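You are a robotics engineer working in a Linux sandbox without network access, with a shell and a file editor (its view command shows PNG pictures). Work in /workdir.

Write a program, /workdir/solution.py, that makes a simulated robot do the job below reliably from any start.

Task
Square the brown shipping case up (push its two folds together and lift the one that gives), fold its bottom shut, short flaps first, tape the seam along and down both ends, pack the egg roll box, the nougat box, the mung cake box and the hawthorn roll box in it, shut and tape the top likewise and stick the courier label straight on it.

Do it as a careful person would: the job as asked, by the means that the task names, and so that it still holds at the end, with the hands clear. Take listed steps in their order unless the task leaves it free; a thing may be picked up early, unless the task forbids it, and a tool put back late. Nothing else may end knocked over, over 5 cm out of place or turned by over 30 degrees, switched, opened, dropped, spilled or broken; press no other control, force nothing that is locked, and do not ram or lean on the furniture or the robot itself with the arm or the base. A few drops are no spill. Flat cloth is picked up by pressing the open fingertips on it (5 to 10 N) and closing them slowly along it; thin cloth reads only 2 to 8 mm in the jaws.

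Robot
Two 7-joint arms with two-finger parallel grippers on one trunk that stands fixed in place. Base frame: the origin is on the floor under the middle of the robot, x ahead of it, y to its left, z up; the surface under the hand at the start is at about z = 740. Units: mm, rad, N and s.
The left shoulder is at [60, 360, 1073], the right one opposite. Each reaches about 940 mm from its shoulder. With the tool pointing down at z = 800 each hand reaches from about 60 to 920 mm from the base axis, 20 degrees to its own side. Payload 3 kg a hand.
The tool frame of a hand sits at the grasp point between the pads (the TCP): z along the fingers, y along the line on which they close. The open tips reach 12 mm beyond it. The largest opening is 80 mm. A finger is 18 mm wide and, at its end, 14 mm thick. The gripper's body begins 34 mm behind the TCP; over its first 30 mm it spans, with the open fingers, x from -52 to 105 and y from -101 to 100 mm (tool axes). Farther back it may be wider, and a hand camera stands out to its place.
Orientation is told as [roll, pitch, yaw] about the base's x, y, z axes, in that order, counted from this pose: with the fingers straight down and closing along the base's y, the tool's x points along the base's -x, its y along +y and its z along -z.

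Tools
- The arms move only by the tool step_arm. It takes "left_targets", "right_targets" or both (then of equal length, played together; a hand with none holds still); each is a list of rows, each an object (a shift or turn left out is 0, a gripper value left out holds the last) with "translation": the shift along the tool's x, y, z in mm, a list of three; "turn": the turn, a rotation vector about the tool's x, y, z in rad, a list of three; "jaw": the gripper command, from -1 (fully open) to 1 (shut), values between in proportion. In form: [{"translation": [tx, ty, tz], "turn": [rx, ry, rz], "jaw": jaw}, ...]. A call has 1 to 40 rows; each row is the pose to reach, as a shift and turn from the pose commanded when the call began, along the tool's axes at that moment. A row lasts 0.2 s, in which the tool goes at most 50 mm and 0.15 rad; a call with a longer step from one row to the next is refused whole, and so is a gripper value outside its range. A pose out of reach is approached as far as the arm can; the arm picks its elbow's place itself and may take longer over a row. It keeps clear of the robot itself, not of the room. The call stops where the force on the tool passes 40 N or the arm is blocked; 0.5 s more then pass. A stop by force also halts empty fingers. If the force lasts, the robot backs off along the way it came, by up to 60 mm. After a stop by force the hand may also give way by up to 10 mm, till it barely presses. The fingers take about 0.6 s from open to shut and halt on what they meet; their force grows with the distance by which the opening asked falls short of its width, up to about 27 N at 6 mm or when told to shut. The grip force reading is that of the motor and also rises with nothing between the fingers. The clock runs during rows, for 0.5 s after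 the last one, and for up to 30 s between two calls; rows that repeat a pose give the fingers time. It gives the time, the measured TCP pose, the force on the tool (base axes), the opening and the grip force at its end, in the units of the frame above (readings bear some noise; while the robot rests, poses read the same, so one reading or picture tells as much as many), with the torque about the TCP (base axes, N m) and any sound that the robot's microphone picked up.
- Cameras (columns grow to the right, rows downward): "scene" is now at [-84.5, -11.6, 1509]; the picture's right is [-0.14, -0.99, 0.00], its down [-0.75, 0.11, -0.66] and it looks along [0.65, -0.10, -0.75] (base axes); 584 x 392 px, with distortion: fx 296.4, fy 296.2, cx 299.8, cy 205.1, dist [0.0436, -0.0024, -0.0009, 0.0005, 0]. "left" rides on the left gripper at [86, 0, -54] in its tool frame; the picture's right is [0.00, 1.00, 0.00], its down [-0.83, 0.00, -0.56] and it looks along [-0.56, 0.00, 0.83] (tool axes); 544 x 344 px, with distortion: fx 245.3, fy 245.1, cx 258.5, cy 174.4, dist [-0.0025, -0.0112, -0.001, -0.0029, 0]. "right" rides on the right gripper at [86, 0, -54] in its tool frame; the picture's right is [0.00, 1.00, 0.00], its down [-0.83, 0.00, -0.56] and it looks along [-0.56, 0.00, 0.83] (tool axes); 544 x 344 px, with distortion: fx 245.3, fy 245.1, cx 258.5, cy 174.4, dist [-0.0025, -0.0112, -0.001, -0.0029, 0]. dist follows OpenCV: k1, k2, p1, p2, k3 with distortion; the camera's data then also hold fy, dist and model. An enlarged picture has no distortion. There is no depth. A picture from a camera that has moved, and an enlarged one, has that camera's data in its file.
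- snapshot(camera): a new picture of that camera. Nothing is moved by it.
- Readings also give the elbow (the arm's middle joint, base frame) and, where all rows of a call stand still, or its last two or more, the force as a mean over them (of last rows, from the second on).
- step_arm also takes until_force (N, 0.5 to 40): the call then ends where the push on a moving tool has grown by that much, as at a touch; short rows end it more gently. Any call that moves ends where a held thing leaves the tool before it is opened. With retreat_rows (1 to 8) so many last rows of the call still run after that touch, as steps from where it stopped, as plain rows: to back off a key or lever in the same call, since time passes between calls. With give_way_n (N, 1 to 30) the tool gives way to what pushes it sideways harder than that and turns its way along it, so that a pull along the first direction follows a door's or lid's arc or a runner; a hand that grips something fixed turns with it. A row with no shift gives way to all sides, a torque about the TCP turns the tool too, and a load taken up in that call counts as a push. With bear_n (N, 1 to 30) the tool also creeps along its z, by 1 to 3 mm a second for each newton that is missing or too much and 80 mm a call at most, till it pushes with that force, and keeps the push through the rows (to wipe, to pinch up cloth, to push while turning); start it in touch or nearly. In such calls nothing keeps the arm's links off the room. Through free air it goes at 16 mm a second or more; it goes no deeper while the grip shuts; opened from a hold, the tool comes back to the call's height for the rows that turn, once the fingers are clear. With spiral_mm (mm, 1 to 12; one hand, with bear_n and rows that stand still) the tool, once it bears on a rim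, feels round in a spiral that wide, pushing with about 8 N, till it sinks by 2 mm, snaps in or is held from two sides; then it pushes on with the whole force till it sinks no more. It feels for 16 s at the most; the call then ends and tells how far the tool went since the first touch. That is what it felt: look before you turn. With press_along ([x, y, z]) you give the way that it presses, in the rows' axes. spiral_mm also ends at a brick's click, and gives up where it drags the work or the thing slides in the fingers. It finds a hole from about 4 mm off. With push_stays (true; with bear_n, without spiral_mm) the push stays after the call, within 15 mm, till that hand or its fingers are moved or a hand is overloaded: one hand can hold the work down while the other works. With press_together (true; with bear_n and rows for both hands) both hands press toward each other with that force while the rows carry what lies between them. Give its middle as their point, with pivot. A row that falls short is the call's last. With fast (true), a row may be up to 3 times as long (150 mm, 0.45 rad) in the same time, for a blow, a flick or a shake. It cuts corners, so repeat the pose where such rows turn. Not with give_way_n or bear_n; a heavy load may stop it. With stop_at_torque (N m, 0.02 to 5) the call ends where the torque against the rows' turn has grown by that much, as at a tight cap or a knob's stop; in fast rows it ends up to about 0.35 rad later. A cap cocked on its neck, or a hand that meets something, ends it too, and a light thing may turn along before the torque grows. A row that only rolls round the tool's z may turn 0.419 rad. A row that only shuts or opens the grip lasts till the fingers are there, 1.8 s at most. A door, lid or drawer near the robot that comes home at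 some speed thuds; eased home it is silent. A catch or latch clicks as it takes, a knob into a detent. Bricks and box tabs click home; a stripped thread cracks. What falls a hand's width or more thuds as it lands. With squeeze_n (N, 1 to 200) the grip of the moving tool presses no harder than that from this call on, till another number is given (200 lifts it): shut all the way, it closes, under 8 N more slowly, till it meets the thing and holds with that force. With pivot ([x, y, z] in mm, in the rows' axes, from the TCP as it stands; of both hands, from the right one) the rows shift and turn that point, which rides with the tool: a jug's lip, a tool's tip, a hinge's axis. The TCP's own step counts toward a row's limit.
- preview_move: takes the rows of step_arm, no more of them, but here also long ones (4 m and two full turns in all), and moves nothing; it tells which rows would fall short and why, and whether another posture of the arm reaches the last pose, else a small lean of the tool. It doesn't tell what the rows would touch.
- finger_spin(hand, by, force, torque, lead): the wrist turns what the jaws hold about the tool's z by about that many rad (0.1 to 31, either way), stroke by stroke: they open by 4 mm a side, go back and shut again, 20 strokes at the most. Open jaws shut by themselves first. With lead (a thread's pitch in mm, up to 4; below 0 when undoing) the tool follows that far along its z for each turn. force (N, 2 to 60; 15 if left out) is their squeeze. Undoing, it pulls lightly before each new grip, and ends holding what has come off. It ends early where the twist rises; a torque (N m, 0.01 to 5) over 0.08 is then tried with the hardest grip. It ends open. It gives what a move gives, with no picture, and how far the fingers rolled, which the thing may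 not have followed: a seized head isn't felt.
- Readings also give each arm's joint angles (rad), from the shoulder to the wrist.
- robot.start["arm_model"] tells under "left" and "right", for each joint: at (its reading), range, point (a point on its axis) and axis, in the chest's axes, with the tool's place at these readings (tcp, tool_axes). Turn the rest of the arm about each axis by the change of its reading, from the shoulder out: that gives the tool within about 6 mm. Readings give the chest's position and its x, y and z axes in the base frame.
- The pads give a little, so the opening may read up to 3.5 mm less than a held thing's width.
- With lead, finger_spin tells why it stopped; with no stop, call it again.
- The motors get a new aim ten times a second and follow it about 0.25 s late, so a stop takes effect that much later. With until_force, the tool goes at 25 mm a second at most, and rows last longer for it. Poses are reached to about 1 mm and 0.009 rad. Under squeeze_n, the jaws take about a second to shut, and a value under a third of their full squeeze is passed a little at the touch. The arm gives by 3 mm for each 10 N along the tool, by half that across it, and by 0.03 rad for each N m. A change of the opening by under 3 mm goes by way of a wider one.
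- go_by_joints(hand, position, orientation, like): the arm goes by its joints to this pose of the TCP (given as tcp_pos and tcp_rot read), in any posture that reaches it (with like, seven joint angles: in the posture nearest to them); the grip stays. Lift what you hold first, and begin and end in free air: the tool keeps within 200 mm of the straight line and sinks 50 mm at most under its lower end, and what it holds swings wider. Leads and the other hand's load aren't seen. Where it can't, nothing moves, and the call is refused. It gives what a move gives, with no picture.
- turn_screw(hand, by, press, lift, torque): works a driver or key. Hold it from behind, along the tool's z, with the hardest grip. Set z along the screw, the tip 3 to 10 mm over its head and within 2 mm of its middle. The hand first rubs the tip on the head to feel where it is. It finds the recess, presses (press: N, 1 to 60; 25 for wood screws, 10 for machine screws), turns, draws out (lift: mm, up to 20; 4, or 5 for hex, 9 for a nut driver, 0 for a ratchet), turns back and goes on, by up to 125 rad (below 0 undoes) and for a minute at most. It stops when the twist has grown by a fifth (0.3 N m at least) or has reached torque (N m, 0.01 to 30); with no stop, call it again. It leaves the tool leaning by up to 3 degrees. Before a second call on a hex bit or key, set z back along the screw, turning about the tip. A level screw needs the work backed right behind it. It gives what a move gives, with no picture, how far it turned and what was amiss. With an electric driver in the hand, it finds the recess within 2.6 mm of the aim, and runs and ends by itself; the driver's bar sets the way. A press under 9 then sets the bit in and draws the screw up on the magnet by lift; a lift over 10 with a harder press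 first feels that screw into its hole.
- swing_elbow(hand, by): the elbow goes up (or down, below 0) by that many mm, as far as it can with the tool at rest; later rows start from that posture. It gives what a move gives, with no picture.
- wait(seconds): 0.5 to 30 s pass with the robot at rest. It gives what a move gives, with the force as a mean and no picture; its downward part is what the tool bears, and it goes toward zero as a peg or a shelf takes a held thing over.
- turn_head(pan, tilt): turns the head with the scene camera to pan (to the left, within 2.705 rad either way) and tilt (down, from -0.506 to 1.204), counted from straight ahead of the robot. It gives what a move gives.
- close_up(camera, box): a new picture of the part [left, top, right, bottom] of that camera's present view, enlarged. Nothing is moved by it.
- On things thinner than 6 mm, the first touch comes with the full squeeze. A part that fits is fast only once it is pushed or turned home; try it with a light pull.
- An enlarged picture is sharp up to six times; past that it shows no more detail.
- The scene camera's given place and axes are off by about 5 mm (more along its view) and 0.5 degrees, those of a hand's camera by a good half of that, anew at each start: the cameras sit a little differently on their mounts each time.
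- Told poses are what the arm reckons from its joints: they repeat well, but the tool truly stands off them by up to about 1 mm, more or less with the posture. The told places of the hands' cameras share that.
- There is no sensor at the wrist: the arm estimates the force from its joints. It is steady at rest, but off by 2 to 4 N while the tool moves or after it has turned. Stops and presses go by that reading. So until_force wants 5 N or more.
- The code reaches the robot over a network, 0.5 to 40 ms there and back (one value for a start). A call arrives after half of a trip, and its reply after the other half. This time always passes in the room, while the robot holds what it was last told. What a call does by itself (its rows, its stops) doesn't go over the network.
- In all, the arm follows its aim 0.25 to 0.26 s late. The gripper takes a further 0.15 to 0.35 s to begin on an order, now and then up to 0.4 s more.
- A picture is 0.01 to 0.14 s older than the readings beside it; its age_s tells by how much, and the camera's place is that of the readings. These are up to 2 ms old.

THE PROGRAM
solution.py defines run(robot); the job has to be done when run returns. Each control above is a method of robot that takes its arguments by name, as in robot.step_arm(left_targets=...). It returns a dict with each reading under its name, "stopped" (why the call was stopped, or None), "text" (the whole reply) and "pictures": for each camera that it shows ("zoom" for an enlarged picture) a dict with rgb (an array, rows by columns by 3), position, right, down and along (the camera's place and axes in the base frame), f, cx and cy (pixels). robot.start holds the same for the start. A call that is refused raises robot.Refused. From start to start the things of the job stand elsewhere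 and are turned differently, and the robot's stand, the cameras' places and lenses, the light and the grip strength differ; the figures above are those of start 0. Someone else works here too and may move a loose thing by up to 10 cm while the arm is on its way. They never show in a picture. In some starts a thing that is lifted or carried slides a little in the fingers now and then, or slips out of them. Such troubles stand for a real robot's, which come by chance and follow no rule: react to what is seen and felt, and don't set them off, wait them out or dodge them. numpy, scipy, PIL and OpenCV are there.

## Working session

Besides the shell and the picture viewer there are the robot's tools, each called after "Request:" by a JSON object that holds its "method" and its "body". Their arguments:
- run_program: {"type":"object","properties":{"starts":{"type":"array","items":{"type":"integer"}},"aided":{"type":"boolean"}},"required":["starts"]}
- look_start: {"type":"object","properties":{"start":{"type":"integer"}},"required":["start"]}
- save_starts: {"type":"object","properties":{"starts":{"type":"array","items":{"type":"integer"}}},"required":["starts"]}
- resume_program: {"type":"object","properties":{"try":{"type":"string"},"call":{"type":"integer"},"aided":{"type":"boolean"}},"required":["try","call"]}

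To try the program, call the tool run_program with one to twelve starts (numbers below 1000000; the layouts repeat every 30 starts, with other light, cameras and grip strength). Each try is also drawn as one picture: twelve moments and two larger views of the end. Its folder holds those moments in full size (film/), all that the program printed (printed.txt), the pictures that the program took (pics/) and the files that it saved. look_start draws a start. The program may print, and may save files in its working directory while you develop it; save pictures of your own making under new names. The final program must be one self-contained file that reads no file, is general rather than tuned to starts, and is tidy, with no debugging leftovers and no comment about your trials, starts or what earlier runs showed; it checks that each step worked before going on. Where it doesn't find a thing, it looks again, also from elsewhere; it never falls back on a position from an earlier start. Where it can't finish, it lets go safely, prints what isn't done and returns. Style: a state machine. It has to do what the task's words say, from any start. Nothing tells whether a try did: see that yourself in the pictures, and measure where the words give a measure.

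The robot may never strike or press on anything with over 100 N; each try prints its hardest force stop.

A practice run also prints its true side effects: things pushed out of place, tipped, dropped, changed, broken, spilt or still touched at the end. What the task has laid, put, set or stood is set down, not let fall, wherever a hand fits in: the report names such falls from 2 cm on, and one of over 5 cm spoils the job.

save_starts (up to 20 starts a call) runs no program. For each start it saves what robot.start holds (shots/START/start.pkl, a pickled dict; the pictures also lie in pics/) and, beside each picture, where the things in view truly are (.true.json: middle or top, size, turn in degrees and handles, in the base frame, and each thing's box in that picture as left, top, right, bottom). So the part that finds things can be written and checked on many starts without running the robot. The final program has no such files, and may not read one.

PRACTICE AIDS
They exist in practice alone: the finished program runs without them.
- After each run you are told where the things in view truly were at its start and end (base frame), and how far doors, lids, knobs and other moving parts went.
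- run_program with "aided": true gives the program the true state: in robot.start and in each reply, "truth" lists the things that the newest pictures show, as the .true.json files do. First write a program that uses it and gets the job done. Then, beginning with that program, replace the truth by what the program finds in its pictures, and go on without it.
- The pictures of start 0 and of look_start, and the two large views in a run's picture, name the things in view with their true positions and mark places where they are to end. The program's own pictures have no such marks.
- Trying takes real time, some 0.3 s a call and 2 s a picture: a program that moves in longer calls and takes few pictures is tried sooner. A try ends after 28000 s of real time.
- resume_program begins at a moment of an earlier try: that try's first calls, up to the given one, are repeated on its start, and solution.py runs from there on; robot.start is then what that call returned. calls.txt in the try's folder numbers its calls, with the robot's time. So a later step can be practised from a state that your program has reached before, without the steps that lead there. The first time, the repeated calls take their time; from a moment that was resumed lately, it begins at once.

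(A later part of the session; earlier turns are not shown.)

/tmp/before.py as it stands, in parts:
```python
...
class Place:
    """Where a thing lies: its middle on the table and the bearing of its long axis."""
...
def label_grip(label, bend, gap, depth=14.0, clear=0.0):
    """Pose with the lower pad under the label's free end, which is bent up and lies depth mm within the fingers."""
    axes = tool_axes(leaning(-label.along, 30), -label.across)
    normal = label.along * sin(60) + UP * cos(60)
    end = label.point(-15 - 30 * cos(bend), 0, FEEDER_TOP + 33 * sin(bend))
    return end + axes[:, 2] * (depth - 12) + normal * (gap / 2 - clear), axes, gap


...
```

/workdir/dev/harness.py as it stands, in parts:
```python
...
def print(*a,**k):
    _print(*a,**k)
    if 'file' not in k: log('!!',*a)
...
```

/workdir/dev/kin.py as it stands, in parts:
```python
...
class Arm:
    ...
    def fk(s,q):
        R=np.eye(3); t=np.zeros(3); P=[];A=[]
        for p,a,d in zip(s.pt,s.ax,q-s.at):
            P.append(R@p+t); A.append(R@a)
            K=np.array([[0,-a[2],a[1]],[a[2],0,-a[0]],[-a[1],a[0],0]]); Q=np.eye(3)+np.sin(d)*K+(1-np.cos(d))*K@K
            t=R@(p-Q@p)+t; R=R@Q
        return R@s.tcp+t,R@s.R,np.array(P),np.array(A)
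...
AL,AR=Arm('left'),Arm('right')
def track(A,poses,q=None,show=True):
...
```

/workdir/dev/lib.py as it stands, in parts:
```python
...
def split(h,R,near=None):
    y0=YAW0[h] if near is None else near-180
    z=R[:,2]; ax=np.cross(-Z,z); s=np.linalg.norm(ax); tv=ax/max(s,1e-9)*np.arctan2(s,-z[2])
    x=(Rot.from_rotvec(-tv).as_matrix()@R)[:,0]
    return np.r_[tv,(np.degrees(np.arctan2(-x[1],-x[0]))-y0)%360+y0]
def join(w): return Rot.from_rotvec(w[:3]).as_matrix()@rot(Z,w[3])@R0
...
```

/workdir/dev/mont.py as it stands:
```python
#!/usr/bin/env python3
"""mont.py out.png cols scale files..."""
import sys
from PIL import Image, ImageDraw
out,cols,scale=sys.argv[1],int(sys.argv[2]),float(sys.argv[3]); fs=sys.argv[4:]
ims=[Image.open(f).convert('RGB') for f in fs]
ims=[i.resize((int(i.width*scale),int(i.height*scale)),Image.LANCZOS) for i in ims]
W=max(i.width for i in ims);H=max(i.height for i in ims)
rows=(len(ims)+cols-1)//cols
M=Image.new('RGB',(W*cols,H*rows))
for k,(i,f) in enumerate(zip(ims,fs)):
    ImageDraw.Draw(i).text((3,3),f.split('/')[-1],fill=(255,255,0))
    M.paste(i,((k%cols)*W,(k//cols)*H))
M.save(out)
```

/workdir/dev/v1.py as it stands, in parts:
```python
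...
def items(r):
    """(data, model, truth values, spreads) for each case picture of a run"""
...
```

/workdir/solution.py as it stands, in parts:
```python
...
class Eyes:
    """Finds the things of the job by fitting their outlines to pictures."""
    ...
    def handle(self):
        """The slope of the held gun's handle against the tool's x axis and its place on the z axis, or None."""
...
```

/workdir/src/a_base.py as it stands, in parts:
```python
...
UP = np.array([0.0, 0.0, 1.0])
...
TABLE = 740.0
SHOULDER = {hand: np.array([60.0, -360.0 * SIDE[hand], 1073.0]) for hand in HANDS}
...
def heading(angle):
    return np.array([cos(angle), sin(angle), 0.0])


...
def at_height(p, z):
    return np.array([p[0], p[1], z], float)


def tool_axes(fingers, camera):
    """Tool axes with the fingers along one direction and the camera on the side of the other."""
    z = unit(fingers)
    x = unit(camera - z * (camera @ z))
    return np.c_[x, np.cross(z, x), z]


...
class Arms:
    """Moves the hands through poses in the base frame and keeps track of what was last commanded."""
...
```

View /workdir/runs/082_start22/film.png

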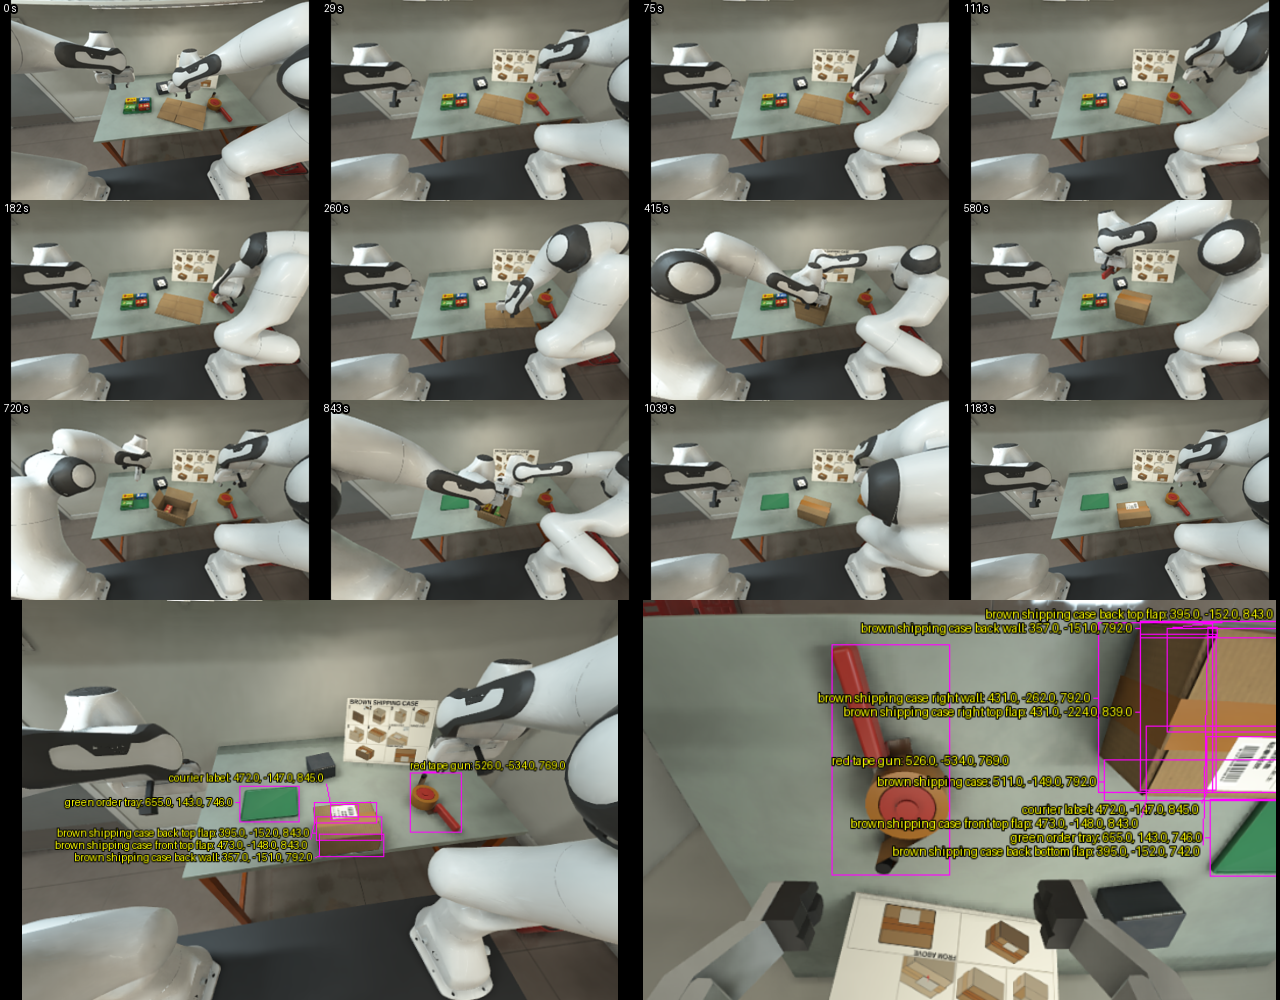

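```bash
cd /workdir && P=runs/082_start22/pics; ls $P | grep png | sed -n 36,80p | tr '\n' ' '; python3 dev/mont.py /tmp/m.png 4 0.6 $P/025_right.png $P/027_right.png $P/045_right.png $P/047_right.png $P/064_right.png $P/066_right.png $P/083_right.png $P/086_right.png; cat $P/025_right.json; cat $P/027_right.json
```

```text
105_right.png 111_zoom.png 115_right.png 117_right.png 122_right.png 124_right.png 134_zoom.png 135_zoom.png 139_right.png 141_right.png 146_right.png 148_right.png 154_zoom.png 157_right.png 159_right.png 164_right.png 166_right.png 172_zoom.png 175_right.png 177_right.png 182_right.png 184_right.png 189_zoom.png 193_right.png 195_right.png 199_right.png 201_right.png 205_right.png 212_zoom.png 215_zoom.png 223_zoom.png 224_zoom.png 226_right.png 229_right.png 235_left.png 238_zoom.png 241_zoom.png 248_zoom.png 251_zoom.png 272_zoom.png 273_zoom.png 284_zoom.png 285_zoom.png 314_right.png 317_zoom.png {"position": [409.1, -567.5, 822.9], "right": [-0.1465, 0.9892, -0.0002], "down": [0.8174, 0.1212, 0.5632], "along": [0.5571, 0.0824, -0.8263], "f": 245.3, "cx": 258.5, "cy": 174.4, "fy": 245.1, "dist": [-0.0025, -0.0112, -0.001, -0.0029, 0], "model": "radial", "age_s": 0.033}{"position": [409.7, -567.3, 843.7], "right": [-0.1439, 0.9896, -0.0003], "down": [0.8203, 0.1195, 0.5593], "along": [0.5535, 0.0803, -0.8289], "f": 245.3, "cx": 258.5, "cy": 174.4, "fy": 245.1, "dist": [-0.0025, -0.0112, -0.001, -0.0029, 0], "model": "radial", "age_s": 0.043}
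```

View /tmp/m.png

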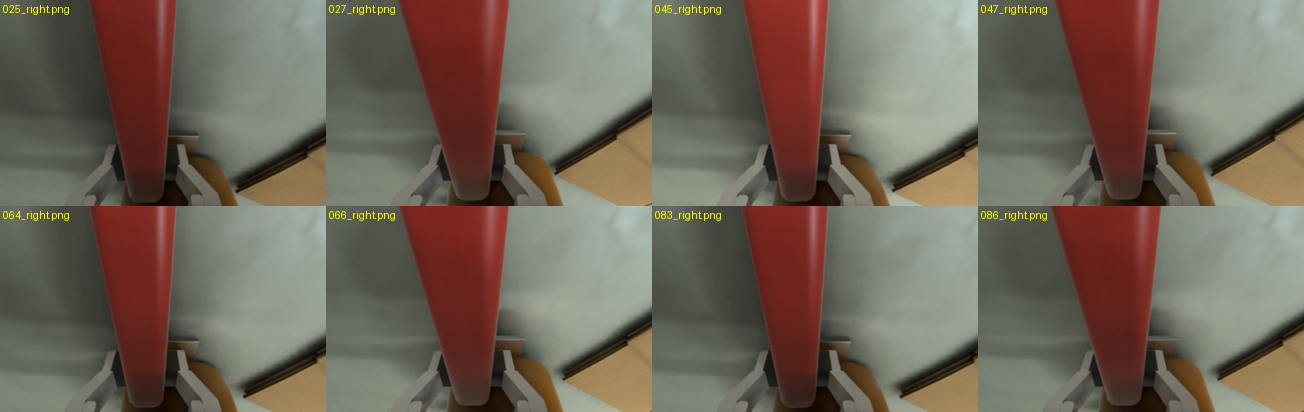

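```bash
cd /workdir && cat > dev/hand_all.py <<'EOF'
import sys, glob, json, numpy as np, cv2, importlib.util
from PIL import Image
sp=importlib.util.spec_from_file_location('sol','/workdir/solution.py'); S=importlib.util.module_from_spec(sp); sp.loader.exec_module(S)
def load(f):
    d=json.load(open(f[:-4]+'.json')); d={k:(np.array(v) if isinstance(v,list) else v) for k,v in d.items()}
    d['rgb']=np.array(Image.open(f).convert('RGB')); return d
class A:
    def __init__(s,p): s.p=p; s.robot=s
    def snapshot(s,camera): return {'pictures':{'right':s.p}}
    def pose(s,h):
        p=s.p; C=np.c_[p['right'],p['down'],p['along']]
        T=np.c_[[0,1,0],[-0.829,0,-0.559],[-0.559,0,0.829]]
        axes=C@T.T
        return p['position']-axes@[86,0,-54],axes
if __name__=='__main__':
  for run in sys.argv[1:]:
    out=[]
    for f in sorted(glob.glob(run+'/pics/*_right.png'),key=lambda f:int(f.split('/')[-1].split('_')[0])):
        p=load(f); a=A(p); e=S.Eyes(a)
        r=p['rgb'][40:200,int(p['cx'])].astype(float)
        if np.mean(r[:,0]>1.8*r[:,1])<0.8: continue
        h=e.handle()
        if h is not None: out.append('%s z%.0f %.1f/%.1f'%(f.split('/')[-1][:3],a.pose(0)[0][2],*h))
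    print(run,' | '.join(out))
EOF
python3 dev/hand_all.py runs/082_start2?
```

```text
runs/082_start20 020 z839 21.5/45.7 | 025 z770 0.1/-10.5 | 027 z789 4.5/-14.2 | 030 z799 -0.5/-10.2 | 152 z840 -0.6/60.4 | 157 z770 -0.2/-9.7 | 159 z790 -0.3/-9.6 | 166 z1102 -0.6/-9.5 | 216 z1020 -0.2/-9.9 | 383 z840 -1.1/61.9 | 388 z770 -0.5/-9.2 | 390 z790 -0.5/-9.2 | 396 z1102 -0.5/-9.4 | 445 z1020 -0.4/-8.8 | 512 z840 -0.9/60.5 | 516 z769 -0.5/-10.3 | 519 z789 -0.4/-10.4 | 522 z799 0.7/-11.2
runs/082_start21 018 z841 -0.3/62.1 | 023 z770 -0.7/-7.9 | 025 z790 -0.7/-7.8 | 028 z799 -0.9/-7.5 | 159 z840 -2.2/63.8 | 164 z770 -1.0/-7.5 | 166 z790 -0.9/-7.5 | 173 z1102 -1.1/-7.4 | 214 z1020 -1.1/-7.7 | 410 z840 -1.2/62.9 | 414 z770 -0.8/-7.6 | 416 z789 -0.7/-7.7 | 422 z1102 -0.9/-7.6 | 464 z1019 -1.0/-7.8 | 531 z840 -1.5/63.1 | 535 z770 -0.7/-7.5 | 537 z789 -0.6/-7.6 | 540 z800 -0.6/-7.6
runs/082_start22 020 z840 9.2/54.5 | 025 z769 -0.6/-9.6 | 027 z790 -6.8/-9.6 | 040 z840 3.5/58.5 | 045 z770 -0.5/-9.1 | 047 z789 -5.9/-8.9 | 059 z840 10.5/53.9 | 064 z770 -0.7/-9.2 | 066 z790 -6.9/-9.1 | 078 z840 6.3/57.4 | 083 z770 -0.3/-9.3 | 086 z790 -7.0/-9.1 | 098 z840 7.1/56.7 | 103 z770 -0.7/-8.8 | 105 z789 -6.4/-8.8 | 117 z839 8.2/54.8 | 122 z770 -0.2/-9.8 | 124 z789 -6.8/-9.5 | 141 z840 13.1/52.0 | 146 z770 -0.5/-9.5 | 148 z790 -6.9/-9.1 | 159 z840 6.8/57.1 | 164 z770 -0.3/-9.4 | 166 z789 -6.5/-9.1 | 177 z840 9.7/55.5 | 182 z770 -0.2/-9.6 | 184 z789 -6.3/-9.1 | 195 z840 19.2/48.9 | 199 z770 0.2/-9.7 | 201 z789 -3.4/-9.0 | 205 z800 -10.2/-9.0 | 320 z900 77.7/-136.3 | 322 z840 -0.0/60.4 | 326 z770 -0.9/-8.6 | 328 z790 -1.2/-8.6 | 335 z1102 -12.4/-9.1 | 389 z1020 -12.7/-9.2 | 551 z900 76.5/-109.4 | 553 z840 0.0/60.1 | 557 z770 -1.1/-8.6 | 559 z789 -1.2/-8.5 | 565 z1102 -4.2/-9.1 | 614 z1020 -6.3/-8.7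 | 680 z900 77.9/-139.2 | 682 z840 0.1/60.8 | 686 z770 -1.0/-8.4 | 688 z790 -1.0/-8.4 | 691 z800 -0.8/-8.8
runs/082_start23 019 z839 -0.7/61.7 | 024 z769 -0.8/-8.2 | 026 z789 -0.8/-8.2 | 030 z800 -0.8/-8.2 | 152 z840 -1.3/62.2 | 157 z769 -0.5/-8.1 | 159 z789 -0.5/-8.1 | 166 z1102 -0.8/-8.0 | 211 z1020 -0.8/-8.2 | 400 z840 -1.4/62.3 | 404 z770 -0.6/-7.7 | 406 z790 -0.6/-7.7 | 412 z1102 -0.7/-7.7 | 452 z1020 -1.1/-7.8 | 519 z840 -0.5/61.1 | 523 z769 -0.5/-8.2 | 525 z789 -0.5/-8.2 | 529 z799 -0.7/-8.1
runs/082_start24 018 z900 75.3/-112.6 | 020 z840 34.2/34.1 | 025 z770 0.9/-12.1 | 027 z790 0.3/-11.5 | 031 z800 -0.4/-10.9 | 152 z839 -1.5/58.7 | 157 z770 -0.7/-10.8 | 159 z790 -0.6/-10.8 | 166 z1102 -0.8/-11.0 | 218 z1020 -1.2/-10.7 | 418 z840 -1.4/59.5 | 422 z770 -0.5/-11.1 | 424 z790 -0.5/-11.1 | 431 z1102 -0.6/-11.2 | 475 z1020 -0.8/-11.1 | 542 z840 -1.5/59.2 | 546 z770 -0.5/-10.7 | 549 z790 -0.4/-10.7 | 552 z800 -0.1/-10.9
runs/082_start25 020 z840 -1.1/54.8 | 025 z769 -0.4/-16.0 | 027 z790 -0.5/-15.9 | 031 z800 -0.4/-16.0 | 162 z840 -0.5/54.6 | 167 z770 -0.4/-16.1 | 169 z790 -0.6/-15.8 | 176 z1102 -0.3/-16.1 | 225 z1020 -0.8/-15.7 | 418 z840 -0.8/54.9 | 422 z770 -0.3/-15.7 | 424 z790 -0.3/-15.7 | 431 z1102 -4.6/-15.5 | 474 z1019 -4.9/-15.3 | 541 z840 -1.1/55.4 | 546 z770 -0.2/-15.8 | 548 z789 -0.1/-15.8 | 551 z800 -0.4/-15.5
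runs/082_start26 018 z900 77.3/-110.2 | 020 z841 20.1/46.6 | 025 z770 -0.5/-8.7 | 027 z790 -0.4/-8.8 | 030 z799 -0.3/-9.0 | 163 z840 -1.1/60.5 | 167 z770 -0.3/-8.8 | 169 z790 -0.3/-8.8 | 176 z1102 -0.5/-8.6 | 218 z1020 -0.5/-8.7 | 384 z840 -1.2/60.3 | 388 z770 -0.1/-9.3 | 390 z790 -0.1/-9.3 | 397 z1102 -0.4/-9.1 | 439 z1020 -0.4/-9.2 | 507 z840 -1.1/60.2 | 511 z770 -0.3/-9.0 | 513 z790 -0.2/-9.0 | 516 z800 -0.1/-9.0
runs/082_start27 020 z839 -0.7/58.8 | 025 z770 -0.4/-10.8 | 027 z789 -0.3/-10.8 | 164 z840 -1.3/59.7 | 169 z770 -0.4/-10.8 | 171 z790 -0.4/-10.7 | 178 z1102 -1.2/-10.4 | 228 z1020 -7.1/-11.1 | 394 z840 -1.2/59.5 | 398 z770 -0.6/-10.7 | 400 z789 -0.6/-10.7 | 407 z1102 -2.1/-10.9 | 455 z1020 -14.1/-13.4 | 523 z840 -1.2/59.9 | 527 z769 -0.6/-11.1 | 529 z790 -0.6/-11.2 | 532 z799 -0.7/-11.2
runs/082_start28 020 z840 0.4/58.6 | 025 z769 -0.6/-12.3 | 027 z790 -0.6/-12.3 | 047 z840 -0.7/59.9 | 053 z770 -0.5/-12.1 | 055 z789 -0.6/-12.1 | 058 z799 -0.8/-12.0 | 179 z840 -2.8/59.9 | 183 z770 -0.8/-12.0 | 185 z790 -0.9/-11.9 | 192 z1102 -3.7/-12.2 | 239 z1020 -3.9/-12.4 | 406 z839 -1.2/58.7 | 410 z770 -1.0/-11.3 | 412 z790 -0.8/-11.5 | 418 z1102 -1.2/-12.1 | 465 z1020 -7.9/-12.8 | 533 z840 -2.6/60.7 | 537 z770 -0.9/-11.5 | 539 z789 -0.8/-11.6 | 542 z799 -0.7/-11.7
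runs/082_start29 018 z900 66.6/0.3 | 020 z840 -1.8/63.5 | 025 z770 -0.8/-8.3 | 027 z789 -0.7/-8.4 | 031 z800 -0.5/-8.8 | 162 z840 -1.3/61.9 | 167 z770 -0.6/-8.0 | 169 z789 -0.5/-8.1 | 176 z1102 -0.8/-8.2 | 228 z1020 -1.0/-8.1 | 405 z840 -1.0/61.6 | 409 z770 -0.8/-7.9 | 411 z790 -0.6/-8.2 | 418 z1102 -0.9/-8.2 | 461 z1019 -1.0/-8.2 | 595 z840 -0.5/61.6 | 599 z770 -0.9/-8.5 | 601 z789 -0.9/-8.5 | 604 z800 -1.1/-8.2
```

```bash
cd /workdir && P=runs/082_start22/pics; python3 dev/mont.py /tmp/m.png 3 0.8 $P/020_right.png $P/025_right.png $P/027_right.png $P/322_right.png $P/326_right.png $P/328_right.png; ls dev; cat dev/b.sh
```

```text
b.sh
clear.py
close_v1.py
e1.py
e10.py
e11.py
e12.py
e13.py
e14.py
e15.py
e16.py
e17.py
e18.py
e19.py
e2.py
e2b.py
e3.py
e4.py
e5.py
e6.py
e7.py
e8.py
e9.py
ends.py
f.sh
h2.py
h3.py
hand_all.py
harness.py
harness_v1.py
inhand.py
k1.py
k2.py
k3.py
k4.py
k5.py
kin.py
l.sh
lay.py
lib.py
lib0.py
mk.sh
mont.py
pm.py
r1.py
r2.py
r3.py
roll_v1.py
roll_v2.py
s.sh
show.sh
square_v1.py
src_v1
src_v2
src_v3
src_v4
src_v5
src_v6
src_v7
sub.py
take.py
tape_v1.py
unused.py
v0.py
v1.py
v2.py
v3.py
v4.py
v5.py
v6.py
v7.py
vis.py
x1.py
x10.py
x2.py
x3.py
x4.py
x5.py
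x6.py
x6b.py
x7.py
x8.py
x9.py
y1.py
y2.py
z1.py
z2.py
#!/bin/bash
# b.sh FIRST LAST BASE [extra.py] : dev build
cd /workdir; cat src/*.py dev/harness.py $4 > solution.py; echo "FIRST,LAST,BASE='$1','$2',$3" >> solution.py; python3 -m py_compile solution.py && rm -rf __pycache__
```

View /tmp/m.png

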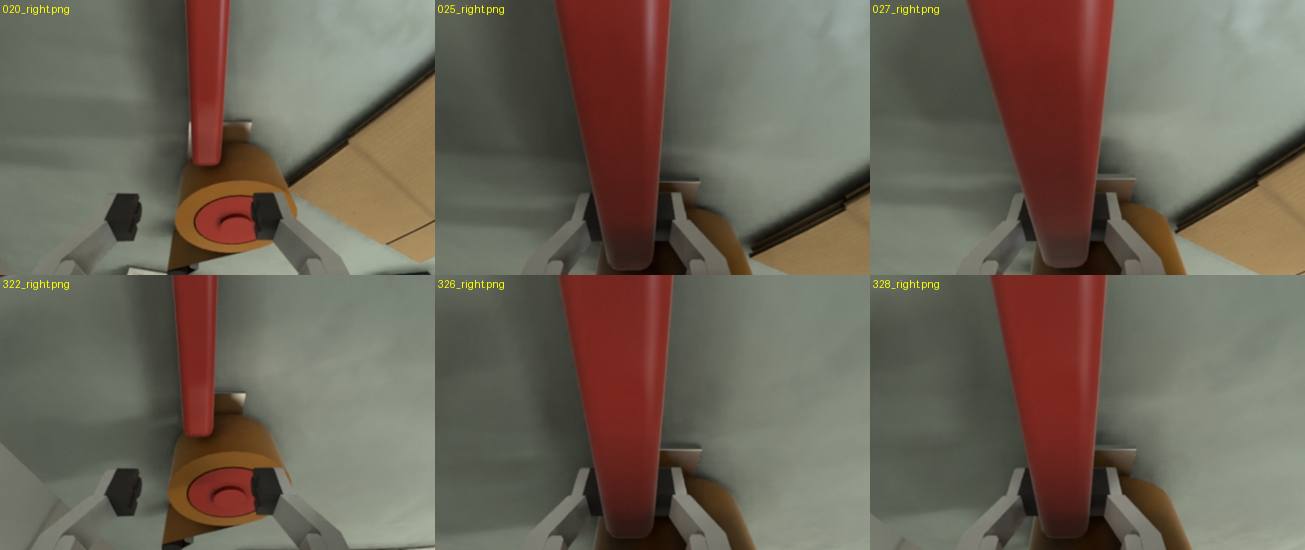

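```bash
cd /workdir && cat dev/kin.py; cat dev/r3.py | head -50; python3 - <<'EOF'
import json,glob
for s in range(20):
    seen={}
    for f in glob.glob(f'shots/{s}/pics/*.true.json'):
        d=json.load(open(f))
        for t in (d if isinstance(d,list) else d.get('things',[])):
            if t.get('name') in('courier label',): seen[t['name']]=t
    for t in seen.values(): print(s,{k:v for k,v in t.items() if k in('middle','turn','turned','turn_deg')})
EOF
```

```text
import numpy as np,pickle
from scipy.spatial.transform import Rotation as Rot
_s=pickle.load(open('/workdir/shots/0/start.pkl','rb')); AM=_s['arm_model']; CH=np.array(_s['chest position'])
class Arm:
    def __init__(s,h):
        m=AM[h]; s.at=np.array(m['at']); s.lo,s.hi=np.array(m['range']).T
        s.pt=np.array(m['point'])+CH; s.ax=np.array(m['axis']); s.ax/=np.linalg.norm(s.ax,axis=1)[:,None]
        s.tcp=np.array(m['tcp'])+CH; s.R=Rot.from_matrix(np.array(m['tool_axes']).T).as_matrix()
    def fk(s,q):
        R=np.eye(3); t=np.zeros(3); P=[];A=[]
        for p,a,d in zip(s.pt,s.ax,q-s.at):
            P.append(R@p+t); A.append(R@a)
            K=np.array([[0,-a[2],a[1]],[a[2],0,-a[0]],[-a[1],a[0],0]]); Q=np.eye(3)+np.sin(d)*K+(1-np.cos(d))*K@K
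            t=R@(p-Q@p)+t; R=R@Q
        return R@s.tcp+t,R@s.R,np.array(P),np.array(A)
    def ik(s,p,R,q,n=60,m=.05):
        q=np.array(q,float)
        for i in range(n):
            x,Q,P,A=s.fk(q); e=np.r_[(p-x)/300,Rot.from_matrix(R@Q.T).as_rotvec()]
            if np.abs(e).max()<1e-3: return q,True
            J=np.r_[np.cross(A,x-P).T/300,A.T]
            for _ in range(3):
                d=J.T@np.linalg.solve(J@J.T+1e-3*np.eye(6),e); d*=min(1,.4/np.abs(d).max())
                bad=((q+d>s.hi-m)&(d>0))|((q+d<s.lo+m)&(d<0))
                if not bad.any(): break
                J[:,bad]=0
            q=np.clip(q+d,s.lo+m,s.hi-m)
        return q,False
    def sols(s,p,R,n=30,seed=0):
        r=np.random.default_rng(seed); out=[]
        for i in range(n):
            q,ok=s.ik(np.array(p,float),R,r.uniform(s.lo,s.hi)*[.6,.6,.6,1,.8,1,1])
            if ok: out.append(q)
        return out
    def margin(s,q): return np.minimum(q-s.lo,s.hi-q).min()

Z=np.array([0,0,1.]); X=np.array([1.,0,0]); Y=np.array([0,1.,0]); rad=np.radians
np.set_printoptions(precision=2,suppress=True,linewidth=200)
def unit(v): v=np.asarray(v,float); return v/np.linalg.norm(v)
def rot(axis,deg): return Rot.from_rotvec(unit(axis)*rad(deg)).as_matrix()
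def frame(z,x):
    z=unit(z); x=np.asarray(x,float); x=unit(x-z*(x@z)); return np.c_[x,np.cross(z,x),z]
AL,AR=Arm('left'),Arm('right')
def track(A,poses,q=None,show=True):
    q=A.at.copy() if q is None else np.array(q,float); x,Q,_,_=A.fk(q); out=[]
    for p,R in poses:
        p=np.array(p,float); rv=Rot.from_matrix(Q.T@R).as_rotvec(); n=int(max(1,np.linalg.norm(p-x)/25,np.linalg.norm(rv)/.1)); good=True
        for k in range(1,n+1):
            q,ok=A.ik(x+(p-x)*k/n,Q@Rot.from_rotvec(rv*k/n).as_matrix(),q); good&=ok
        x,Q=p,R; out.append(q); P=A.fk(q)[2]
        if show: print('ok ' if good else 'end' if ok else 'BAD',q,'m%.2f'%A.margin(q),'elbow',P[3].round(),'wrist',P[5].round())
    return out
import sys; sys.path.insert(0,'/workdir/dev')
from r1 import *
import pickle,glob
level=tool_axes(-UP,-CASE_SPOT.across); p=np.array([650,-300,1080.])
a=np.array([-0.92,0.27,1.11,1.88,-0.26,1.16,0.81]); b=np.array([-1.14,0.87,1.63,1.82,-0.88,1.45,1.18])
for k in (0,.25,.5,.75,1):
    q,o=kin.AR.ik(p,level,a+(b-a)*k); print(q.round(2).tolist(),o,kin.AR.fk(q)[2][3])
0 {}
1 {}
2 {}
3 {}
4 {}
5 {}
6 {}
7 {}
8 {}
9 {}
10 {}
11 {}
12 {}
13 {}
14 {}
15 {}
16 {}
17 {}
18 {}
19 {}
```

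```bash
cd /workdir && python3 - <<'EOF'
import json,glob
f=glob.glob('shots/0/pics/*scene*.true.json')[0]; print(open(f).read()[:500])
EOF
cat dev/harness.py; cat dev/z2.py
```

```text
{"time_s": 0.0, "things": [{"name": "brown shipping case", "centre": [445.0, -214.0, 742.0], "size": [220.0, 101.0, 4.0], "yaw": -74.0, "tilt": 0, "foot_top_z": [740.0, 743.0]}, {"name": "egg roll box", "centre": [613.0, 237.0, 767.0], "size": [92.0, 48.0, 38.0], "yaw": -82.0, "tilt": 0, "foot_top_z": [748.0, 786.0], "box": [176, 192, 209, 215]}, {"name": "brown shipping case inside", "top": [402.0, -226.0, 818.0], "size": [208.0, 138.0], "yaw": -74.0}, {"name": "nougat box", "centre": [530.0, 2


# ======================= dev harness
import pickle, sys, traceback, time
from PIL import Image
np.set_printoptions(precision=1,suppress=True,linewidth=200)
_log=open('log.txt','w')
def log(*a): print(*a,file=_log,flush=True)
_print=print
def print(*a,**k):
    _print(*a,**k)
    if 'file' not in k: log('!!',*a)
def log(*a): _print(*a,file=_log,flush=True)
SKIP={'f','call','_play','move','travel','swing','grip','run','<module>','squeezing','snapshot','close_up','lookouts','find','from_above','<genexpr>','<listcomp>','wrapped','<lambda>'}
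class Tap:
    """counts and logs calls"""
    def __init__(s,robot,base): s.r=robot; s.n=base; s.start=robot.start; s.Refused=robot.Refused; s.T={}; s.now={}; s.job=None; s.last=robot.start
    def __getattr__(s,name):
        def f(**kw):
            try: r=getattr(s.r,name)(**kw)
            except s.Refused as e: log('!! REFUSED',name,e); raise
            s.n+=1
            fr=[x for x in traceback.extract_stack() if x.name not in SKIP][-1]
            if 'left_tcp_pos' in r:
                s.last=r
                hs=[h for h in HANDS if h+'_targets' in kw or kw.get('hand')==h]
                t=' '.join(f"{h[0].upper()}{np.array(r[h+'_tcp_pos'])} F{np.array(r.get(h+'_mean force') or r[h+'_force']).round()} g{r[h+'_finger_gap']:.1f} q{np.array(r[h+'_joint angles'])}" for h in hs)
                if fr.name=='roll': t+=f" Tb{np.array(r['right_torque'])@CASE_SPOT.across*1000:.0f}"
                x=r.get('heard') or ''
                if r['stopped']: x+=' STOP '+r['stopped'][:130]
                if 'out of reach' in r['text']: x+=' REACH '+[l for l in r['text'].split('\n') if 'out of reach' in l][0][:170]
                log(f"{s.n} {fr.name}",' '.join(t.split()),x)
            if r.get('pictures') and name in('snapshot','close_up'):
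                cam=next(iter(r['pictures']))
                pickle.dump({'pic':r['pictures'][cam],'truth':r.get('truth',[]),'cam':cam,'reading':{k:v for k,v in s.last.items() if k!='pictures'},'mounts':s.job.eyes.mounts},open(f'd{s.n:03d}_{fr.name}_{cam}.pkl','wb'))
                s.now={t['name'].replace('brown shipping ',''):t for t in r.get('truth',[])}
                for k,t in s.now.items():
                    o=s.T.get(k)
                    if o and 'centre' in t and not k.startswith('case ') and np.linalg.norm(np.subtract(t['centre'],o['centre']))>4: log(f"{s.n} MOVED {k} {o['centre']} {o.get('yaw')} -> {t['centre']} {t.get('yaw')} tilt {t.get('tilt')}")
                s.T.update(s.now)
            return r
        return f
def spy(job,tap):
    shares=[]; real_fit=fit
    def logged(*a,**k):
        v,sh=real_fit(*a,**k); shares.append(round(float(sh),2)); return v,sh
    globals()['fit']=logged
    def truth(name,args,r):
        T=tap.now
        if 'case' in name and 'case' in T:
            t=T['case']; sh=lambda n:''.join(w[0] if w not in('back','bottom') else {'back':'b','bottom':'B'}[w] for w in n.split()[1:])
            txt=' '.join(f"{sh(n)}={x['now']:.0f}" for n,x in sorted(T.items()) if 'now' in x)
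            if name=='lying_case' or t['tilt']<45: return np.r_[t['centre'][:2],t['yaw']],f"tilt{t['tilt']} "+txt
            w=next((T[n]['now'] for n in('case left wall','case right wall') if n in T),87.5)
            return np.r_[Place(t['centre'],t['yaw']).point(75*cos(w),(1 if t['centre'][2]>830 else -1)*76.75)[:2],t['yaw']],f"z{t['centre'][2]} "+txt
        if name=='gun' and 'red tape gun' in T: t=T['red tape gun']; return np.r_[Place(t['centre'],t['yaw']).point(37.8,9.1)[:2],t['yaw']],f"tilt{t['tilt']}"
        if name in('box','is_packed') and args[0] in T: t=T[args[0]]; return np.r_[t['centre'][:2],t['yaw']],f"tilt{t['tilt']} z{t['foot_top_z']}"
        if name=='handle' and 'red tape gun' in T: return None,str(T['red tape gun'])
        if 'label' in name and 'courier label' in T: t=T['courier label']; return np.r_[t['centre'][:2],t['yaw']+90],f"tilt{t['tilt']} z{t['foot_top_z']}"
        return None,''
    for name in('table_edge','calibrate','lying_case','has_moved','standing_case','held_case','seam_is_taped','end_is_taped','handle','gun','box','is_packed','label','stuck_label'):
        def wrapped(*a,_n=name,_f=getattr(job.eyes,name),**k):
            shares.clear(); r=_f(*a,**k); tv,txt=truth(_n,a,r)
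            if isinstance(r,Place):
                o=f"{r.middle[:2]} {r.angle:.1f}"+''.join(f" {x}={np.round(r.__dict__[x],1)}" for x in('slope','flaps','foot','face') if x in r.__dict__)
                if tv is not None: o+=f" err{np.r_[r.middle[:2]-tv[:2],wrap(r.angle-tv[2],180)]}"
            else: o=f"{r} true{tv}"
            if _n=='calibrate': o=f"{job.eyes.calibrated} {job.eyes.mounts}"
            log(f"{tap.n} SEE {_n}",a[0] if a and isinstance(a[0],str) else '',' '.join(o.split()),shares,txt); return r
        setattr(job.eyes,name,wrapped)
    class Done(Exception): pass
    for name in job.STATES:
        def wrapped(_n=name,_f=getattr(job,name)):
            if _n==LAST: raise Done
            log('==',_n,'from call',tap.n,'t',tap.last.get('time_s')); return _f()
        setattr(job,name,wrapped)
    return Done
def shot(job,tag,view): Image.fromarray(view.picture['rgb']).save(f'v{job.tap.n:03d}_{tag}.png')
def look_ends(job,case,z,tag):
    for hand in HANDS:
        end=case.point(SIDE[hand]*112)
        try: shot(job,tag+'_'+hand,job.eyes.from_above(hand,end,case.angle+(180 if hand=='right' else 0),z+150,240))
        except Setback as e: log('look_ends',e)
        job.arms.rest(hand)
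def run(robot):
    tap=Tap(robot,BASE)
    if 'left_tcp_pos' not in robot.start: tap.start=tap.wait(seconds=.5)
    job=tap.job=Job(tap); job.tap=tap; Done=spy(job,tap); job.spots={n:Place([x,y],a) for n,(x,y,a,m) in SPOTS.items()}; job.spots['pack']=job.spots['case']; setup(job)
    try:
        job.run(FIRST); log('== end at call',tap.n,'t',tap.last.get('time_s'),dict(job.setbacks))
        finish(job)
    except Done: log('== stopped at call',tap.n)
    except Exception: log(traceback.format_exc())
    shot(job,'end',job.eyes.close_up(np.array([450,-170,820]),600)); log('END',tap.T.get('courier label'),tap.T.get('case'))
def setup(job): pass
def finish(job):
    if len(job.packed)==4: look_ends(job,job.spots['label'],60,'ends')

def looking(eye, target, top):
    """Pose that puts the hand's camera at eye, looking at target, with top at the picture's top."""
    along = unit(np.asarray(target, float) - eye)
    right = unit(np.cross(along, top))
    mount = np.c_[[0, 1, 0], [-0.827, 0, -0.562], [-0.562, 0, 0.827]]
    axes = Rotation.from_matrix(np.c_[right, np.cross(along, right), along] @ mount.T).as_matrix()
    return eye - axes @ [86, 0, -54], axes


CASE_SPOT=Place([468,-160],-120)

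def setup(job):
    arms=job.arms
    def see(tag):
        shot(job,tag,job.eyes.snapshot('right')); t=job.tap.now.get('courier label'); log('  LABEL',tag,t and (t['centre'],t['yaw'],t['tilt'],t['foot_top_z']))
    def label():
        arms.call("turn_head", pan=-0.15, tilt=0.85); arms.rest(*HANDS); f=job.eyes.snapshot('scene').picture['f']
        t=job.tap.now['courier label']; label=Place(t['centre'],t['yaw']+90)
        depth=25 if abs(f-F2)<.06 else 14 if abs(f-F32)<.06 else 29; log('VARIANT',depth)
        wall=Place([439,-349],-105); case=Place(wall.point(45,-38),wall.angle,rim=11)
        arms.travel(right=[(label_grip(label,0,46,-90,8)[0]+60*UP,label_grip(label,0,46)[1],46),label_grip(label, 0, 46, -35, 8)])
        arms.move(right=label_grip(label, 0, 46, -15, 8))
        arms.move(right=label_grip(label, 0, 46, 14, 5), step=6, hold=1)
        arms.move(right=[label_grip(label, bend, 46, 14+(depth-14)*bend/60) for bend in range(0, 61, 15)]
                  + [label_grip(label, 60, gap, depth) for gap in (38, 30, 22, 14, 7, 0)], step=4, hold=5)
        arms.move(right=[arms.shifted("right", 25 * UP), arms.shifted("right", 140 * UP)], step=8)
        arms.travel(right=over_flap(case,-10,220)); see('a')
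        t=job.tap.now.get('courier label'); log('  REACH',t and np.linalg.norm(t['centre']-arms.pose('right')[0]))
        move=arms.move
        def m(**k): r=move(**k); see('m'); return r
        arms.move=m; job.lay_label(case); arms.move=move
    job.label=label; job.TRIES=1
F2,F32= 258.5 , 243.7
```

```bash
cd /workdir && cat > dev/r4.py <<'EOF'
import sys,json,glob; sys.path.insert(0,'/workdir/dev')
import kin, numpy as np
exec(''.join(open(f).read() for f in sorted(glob.glob('/workdir/src/*.py'))))
L=[]
for s in range(20):
    for f in glob.glob(f'/workdir/shots/{s}/pics/*.true.json'):
        t=[t for t in json.load(open(f))['things'] if t['name']=='courier label']
        if t: L.append((s,*t[0]['centre'][:2],t[0]['yaw']+90)); break
L+=[(20,658,15,-20),(22,792,-111,10),(24,794,-19,17),(29,874,-131,-27)]
print(L)
def reach(p,axes):
    q0=np.array(Arms.REST['right'][1]); q=kin.track(kin.AR,[(p,axes)],q0,show=False)[-1]
    x,Q,P,_=kin.AR.fk(q); w=P[5]
    return round(np.linalg.norm(x-p)), round(np.linalg.norm(at_height(p-210*axes[:,2]-SHOULDER['right'],0))), round(q[3],2)
for s,x,y,a in L[-1:]+[(0,900,20,20),(0,900,20,-25),(0,900,-130,20),(0,874,20,20),(0,850,20,20),(0,920,-130,-27)]:
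    label=Place([x,y],a); way=heading(a)
    look=(at_height(label.middle,TABLE+290-54)-44*way,tool_axes(-UP,-way))
    g=label_grip(label,60,0)
    print(x,y,a,'look',reach(*look),'grip0',reach(*label_grip(label,0,46)[:2]),'bent',reach(*g[:2]),'up25',reach(g[0]+25*UP,g[1]),'up140',reach(g[0]+140*UP,g[1]))
EOF
python3 dev/r4.py
```

```text
[(0, 695.0, -169.0, 25.0), (1, 725.0, -110.0, 8.0), (2, 756.0, -147.0, -8.0), (3, 698.0, -9.0, 10.0), (4, 635.0, -163.0, -6.0), (5, 691.0, -154.0, 8.0), (6, 686.0, -171.0, 13.0), (7, 689.0, -215.0, 8.0), (8, 763.0, -17.0, 28.0), (9, 824.0, -34.0, -19.0), (10, 678.0, -115.0, -5.0), (11, 719.0, -103.0, -5.0), (12, 763.0, -51.0, -3.0), (13, 713.0, -46.0, -5.0), (14, 673.0, -94.0, -1.0), (15, 672.0, 4.0, -11.0), (16, 662.0, -160.0, 0.0), (17, 712.0, -60.0, 0.0), (18, 824.0, -168.0, 30.0), (19, 670.0, 0.0, -3.0), (20, 658, 15, -20), (22, 792, -111, 10), (24, 794, -19, 17), (29, 874, -131, -27)]
874 -131 -27 look (22, 814, np.float64(0.8)) grip0 (0, 756, np.float64(1.09)) bent (0, 753, np.float64(1.13)) up25 (0, 753, np.float64(1.15)) up140 (0, 753, np.float64(1.15))
900 20 20 look (53, 878, np.float64(0.55)) grip0 (10, 793, np.float64(0.29)) bent (1, 788, np.float64(0.46)) up25 (0, 788, np.float64(0.61)) up140 (0, 788, np.float64(0.67))
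900 20 -25 look (64, 894, np.float64(0.55)) grip0 (46, 844, np.float64(0.39)) bent (44, 841, np.float64(0.66)) up25 (39, 841, np.float64(0.57)) up140 (31, 841, np.float64(0.55))
900 -130 20 look (27, 827, np.float64(0.37)) grip0 (0, 742, np.float64(1.14)) bent (0, 737, np.float64(1.2)) up25 (0, 737, np.float64(1.22)) up140 (0, 737, np.float64(1.25))
874 20 20 look (37, 855, np.float64(0.52)) grip0 (0, 770, np.float64(0.85)) bent (0, 765, np.float64(0.94)) up25 (0, 765, np.float64(0.98)) up140 (0, 765, np.float64(1.01))
850 20 20 look (22, 833, np.float64(0.54)) grip0 (0, 748, np.float64(1.07)) bent (0, 743, np.float64(1.14)) up25 (0, 743, np.float64(1.16)) up140 (0, 743, np.float64(1.19))
920 -130 -27 look (59, 858, np.float64(0.67)) grip0 (4, 799, np.float64(0.38)) bent (0, 796, np.float64(0.55)) up25 (0, 796, np.float64(0.63)) up140 (0, 796, np.float64(0.62))
```

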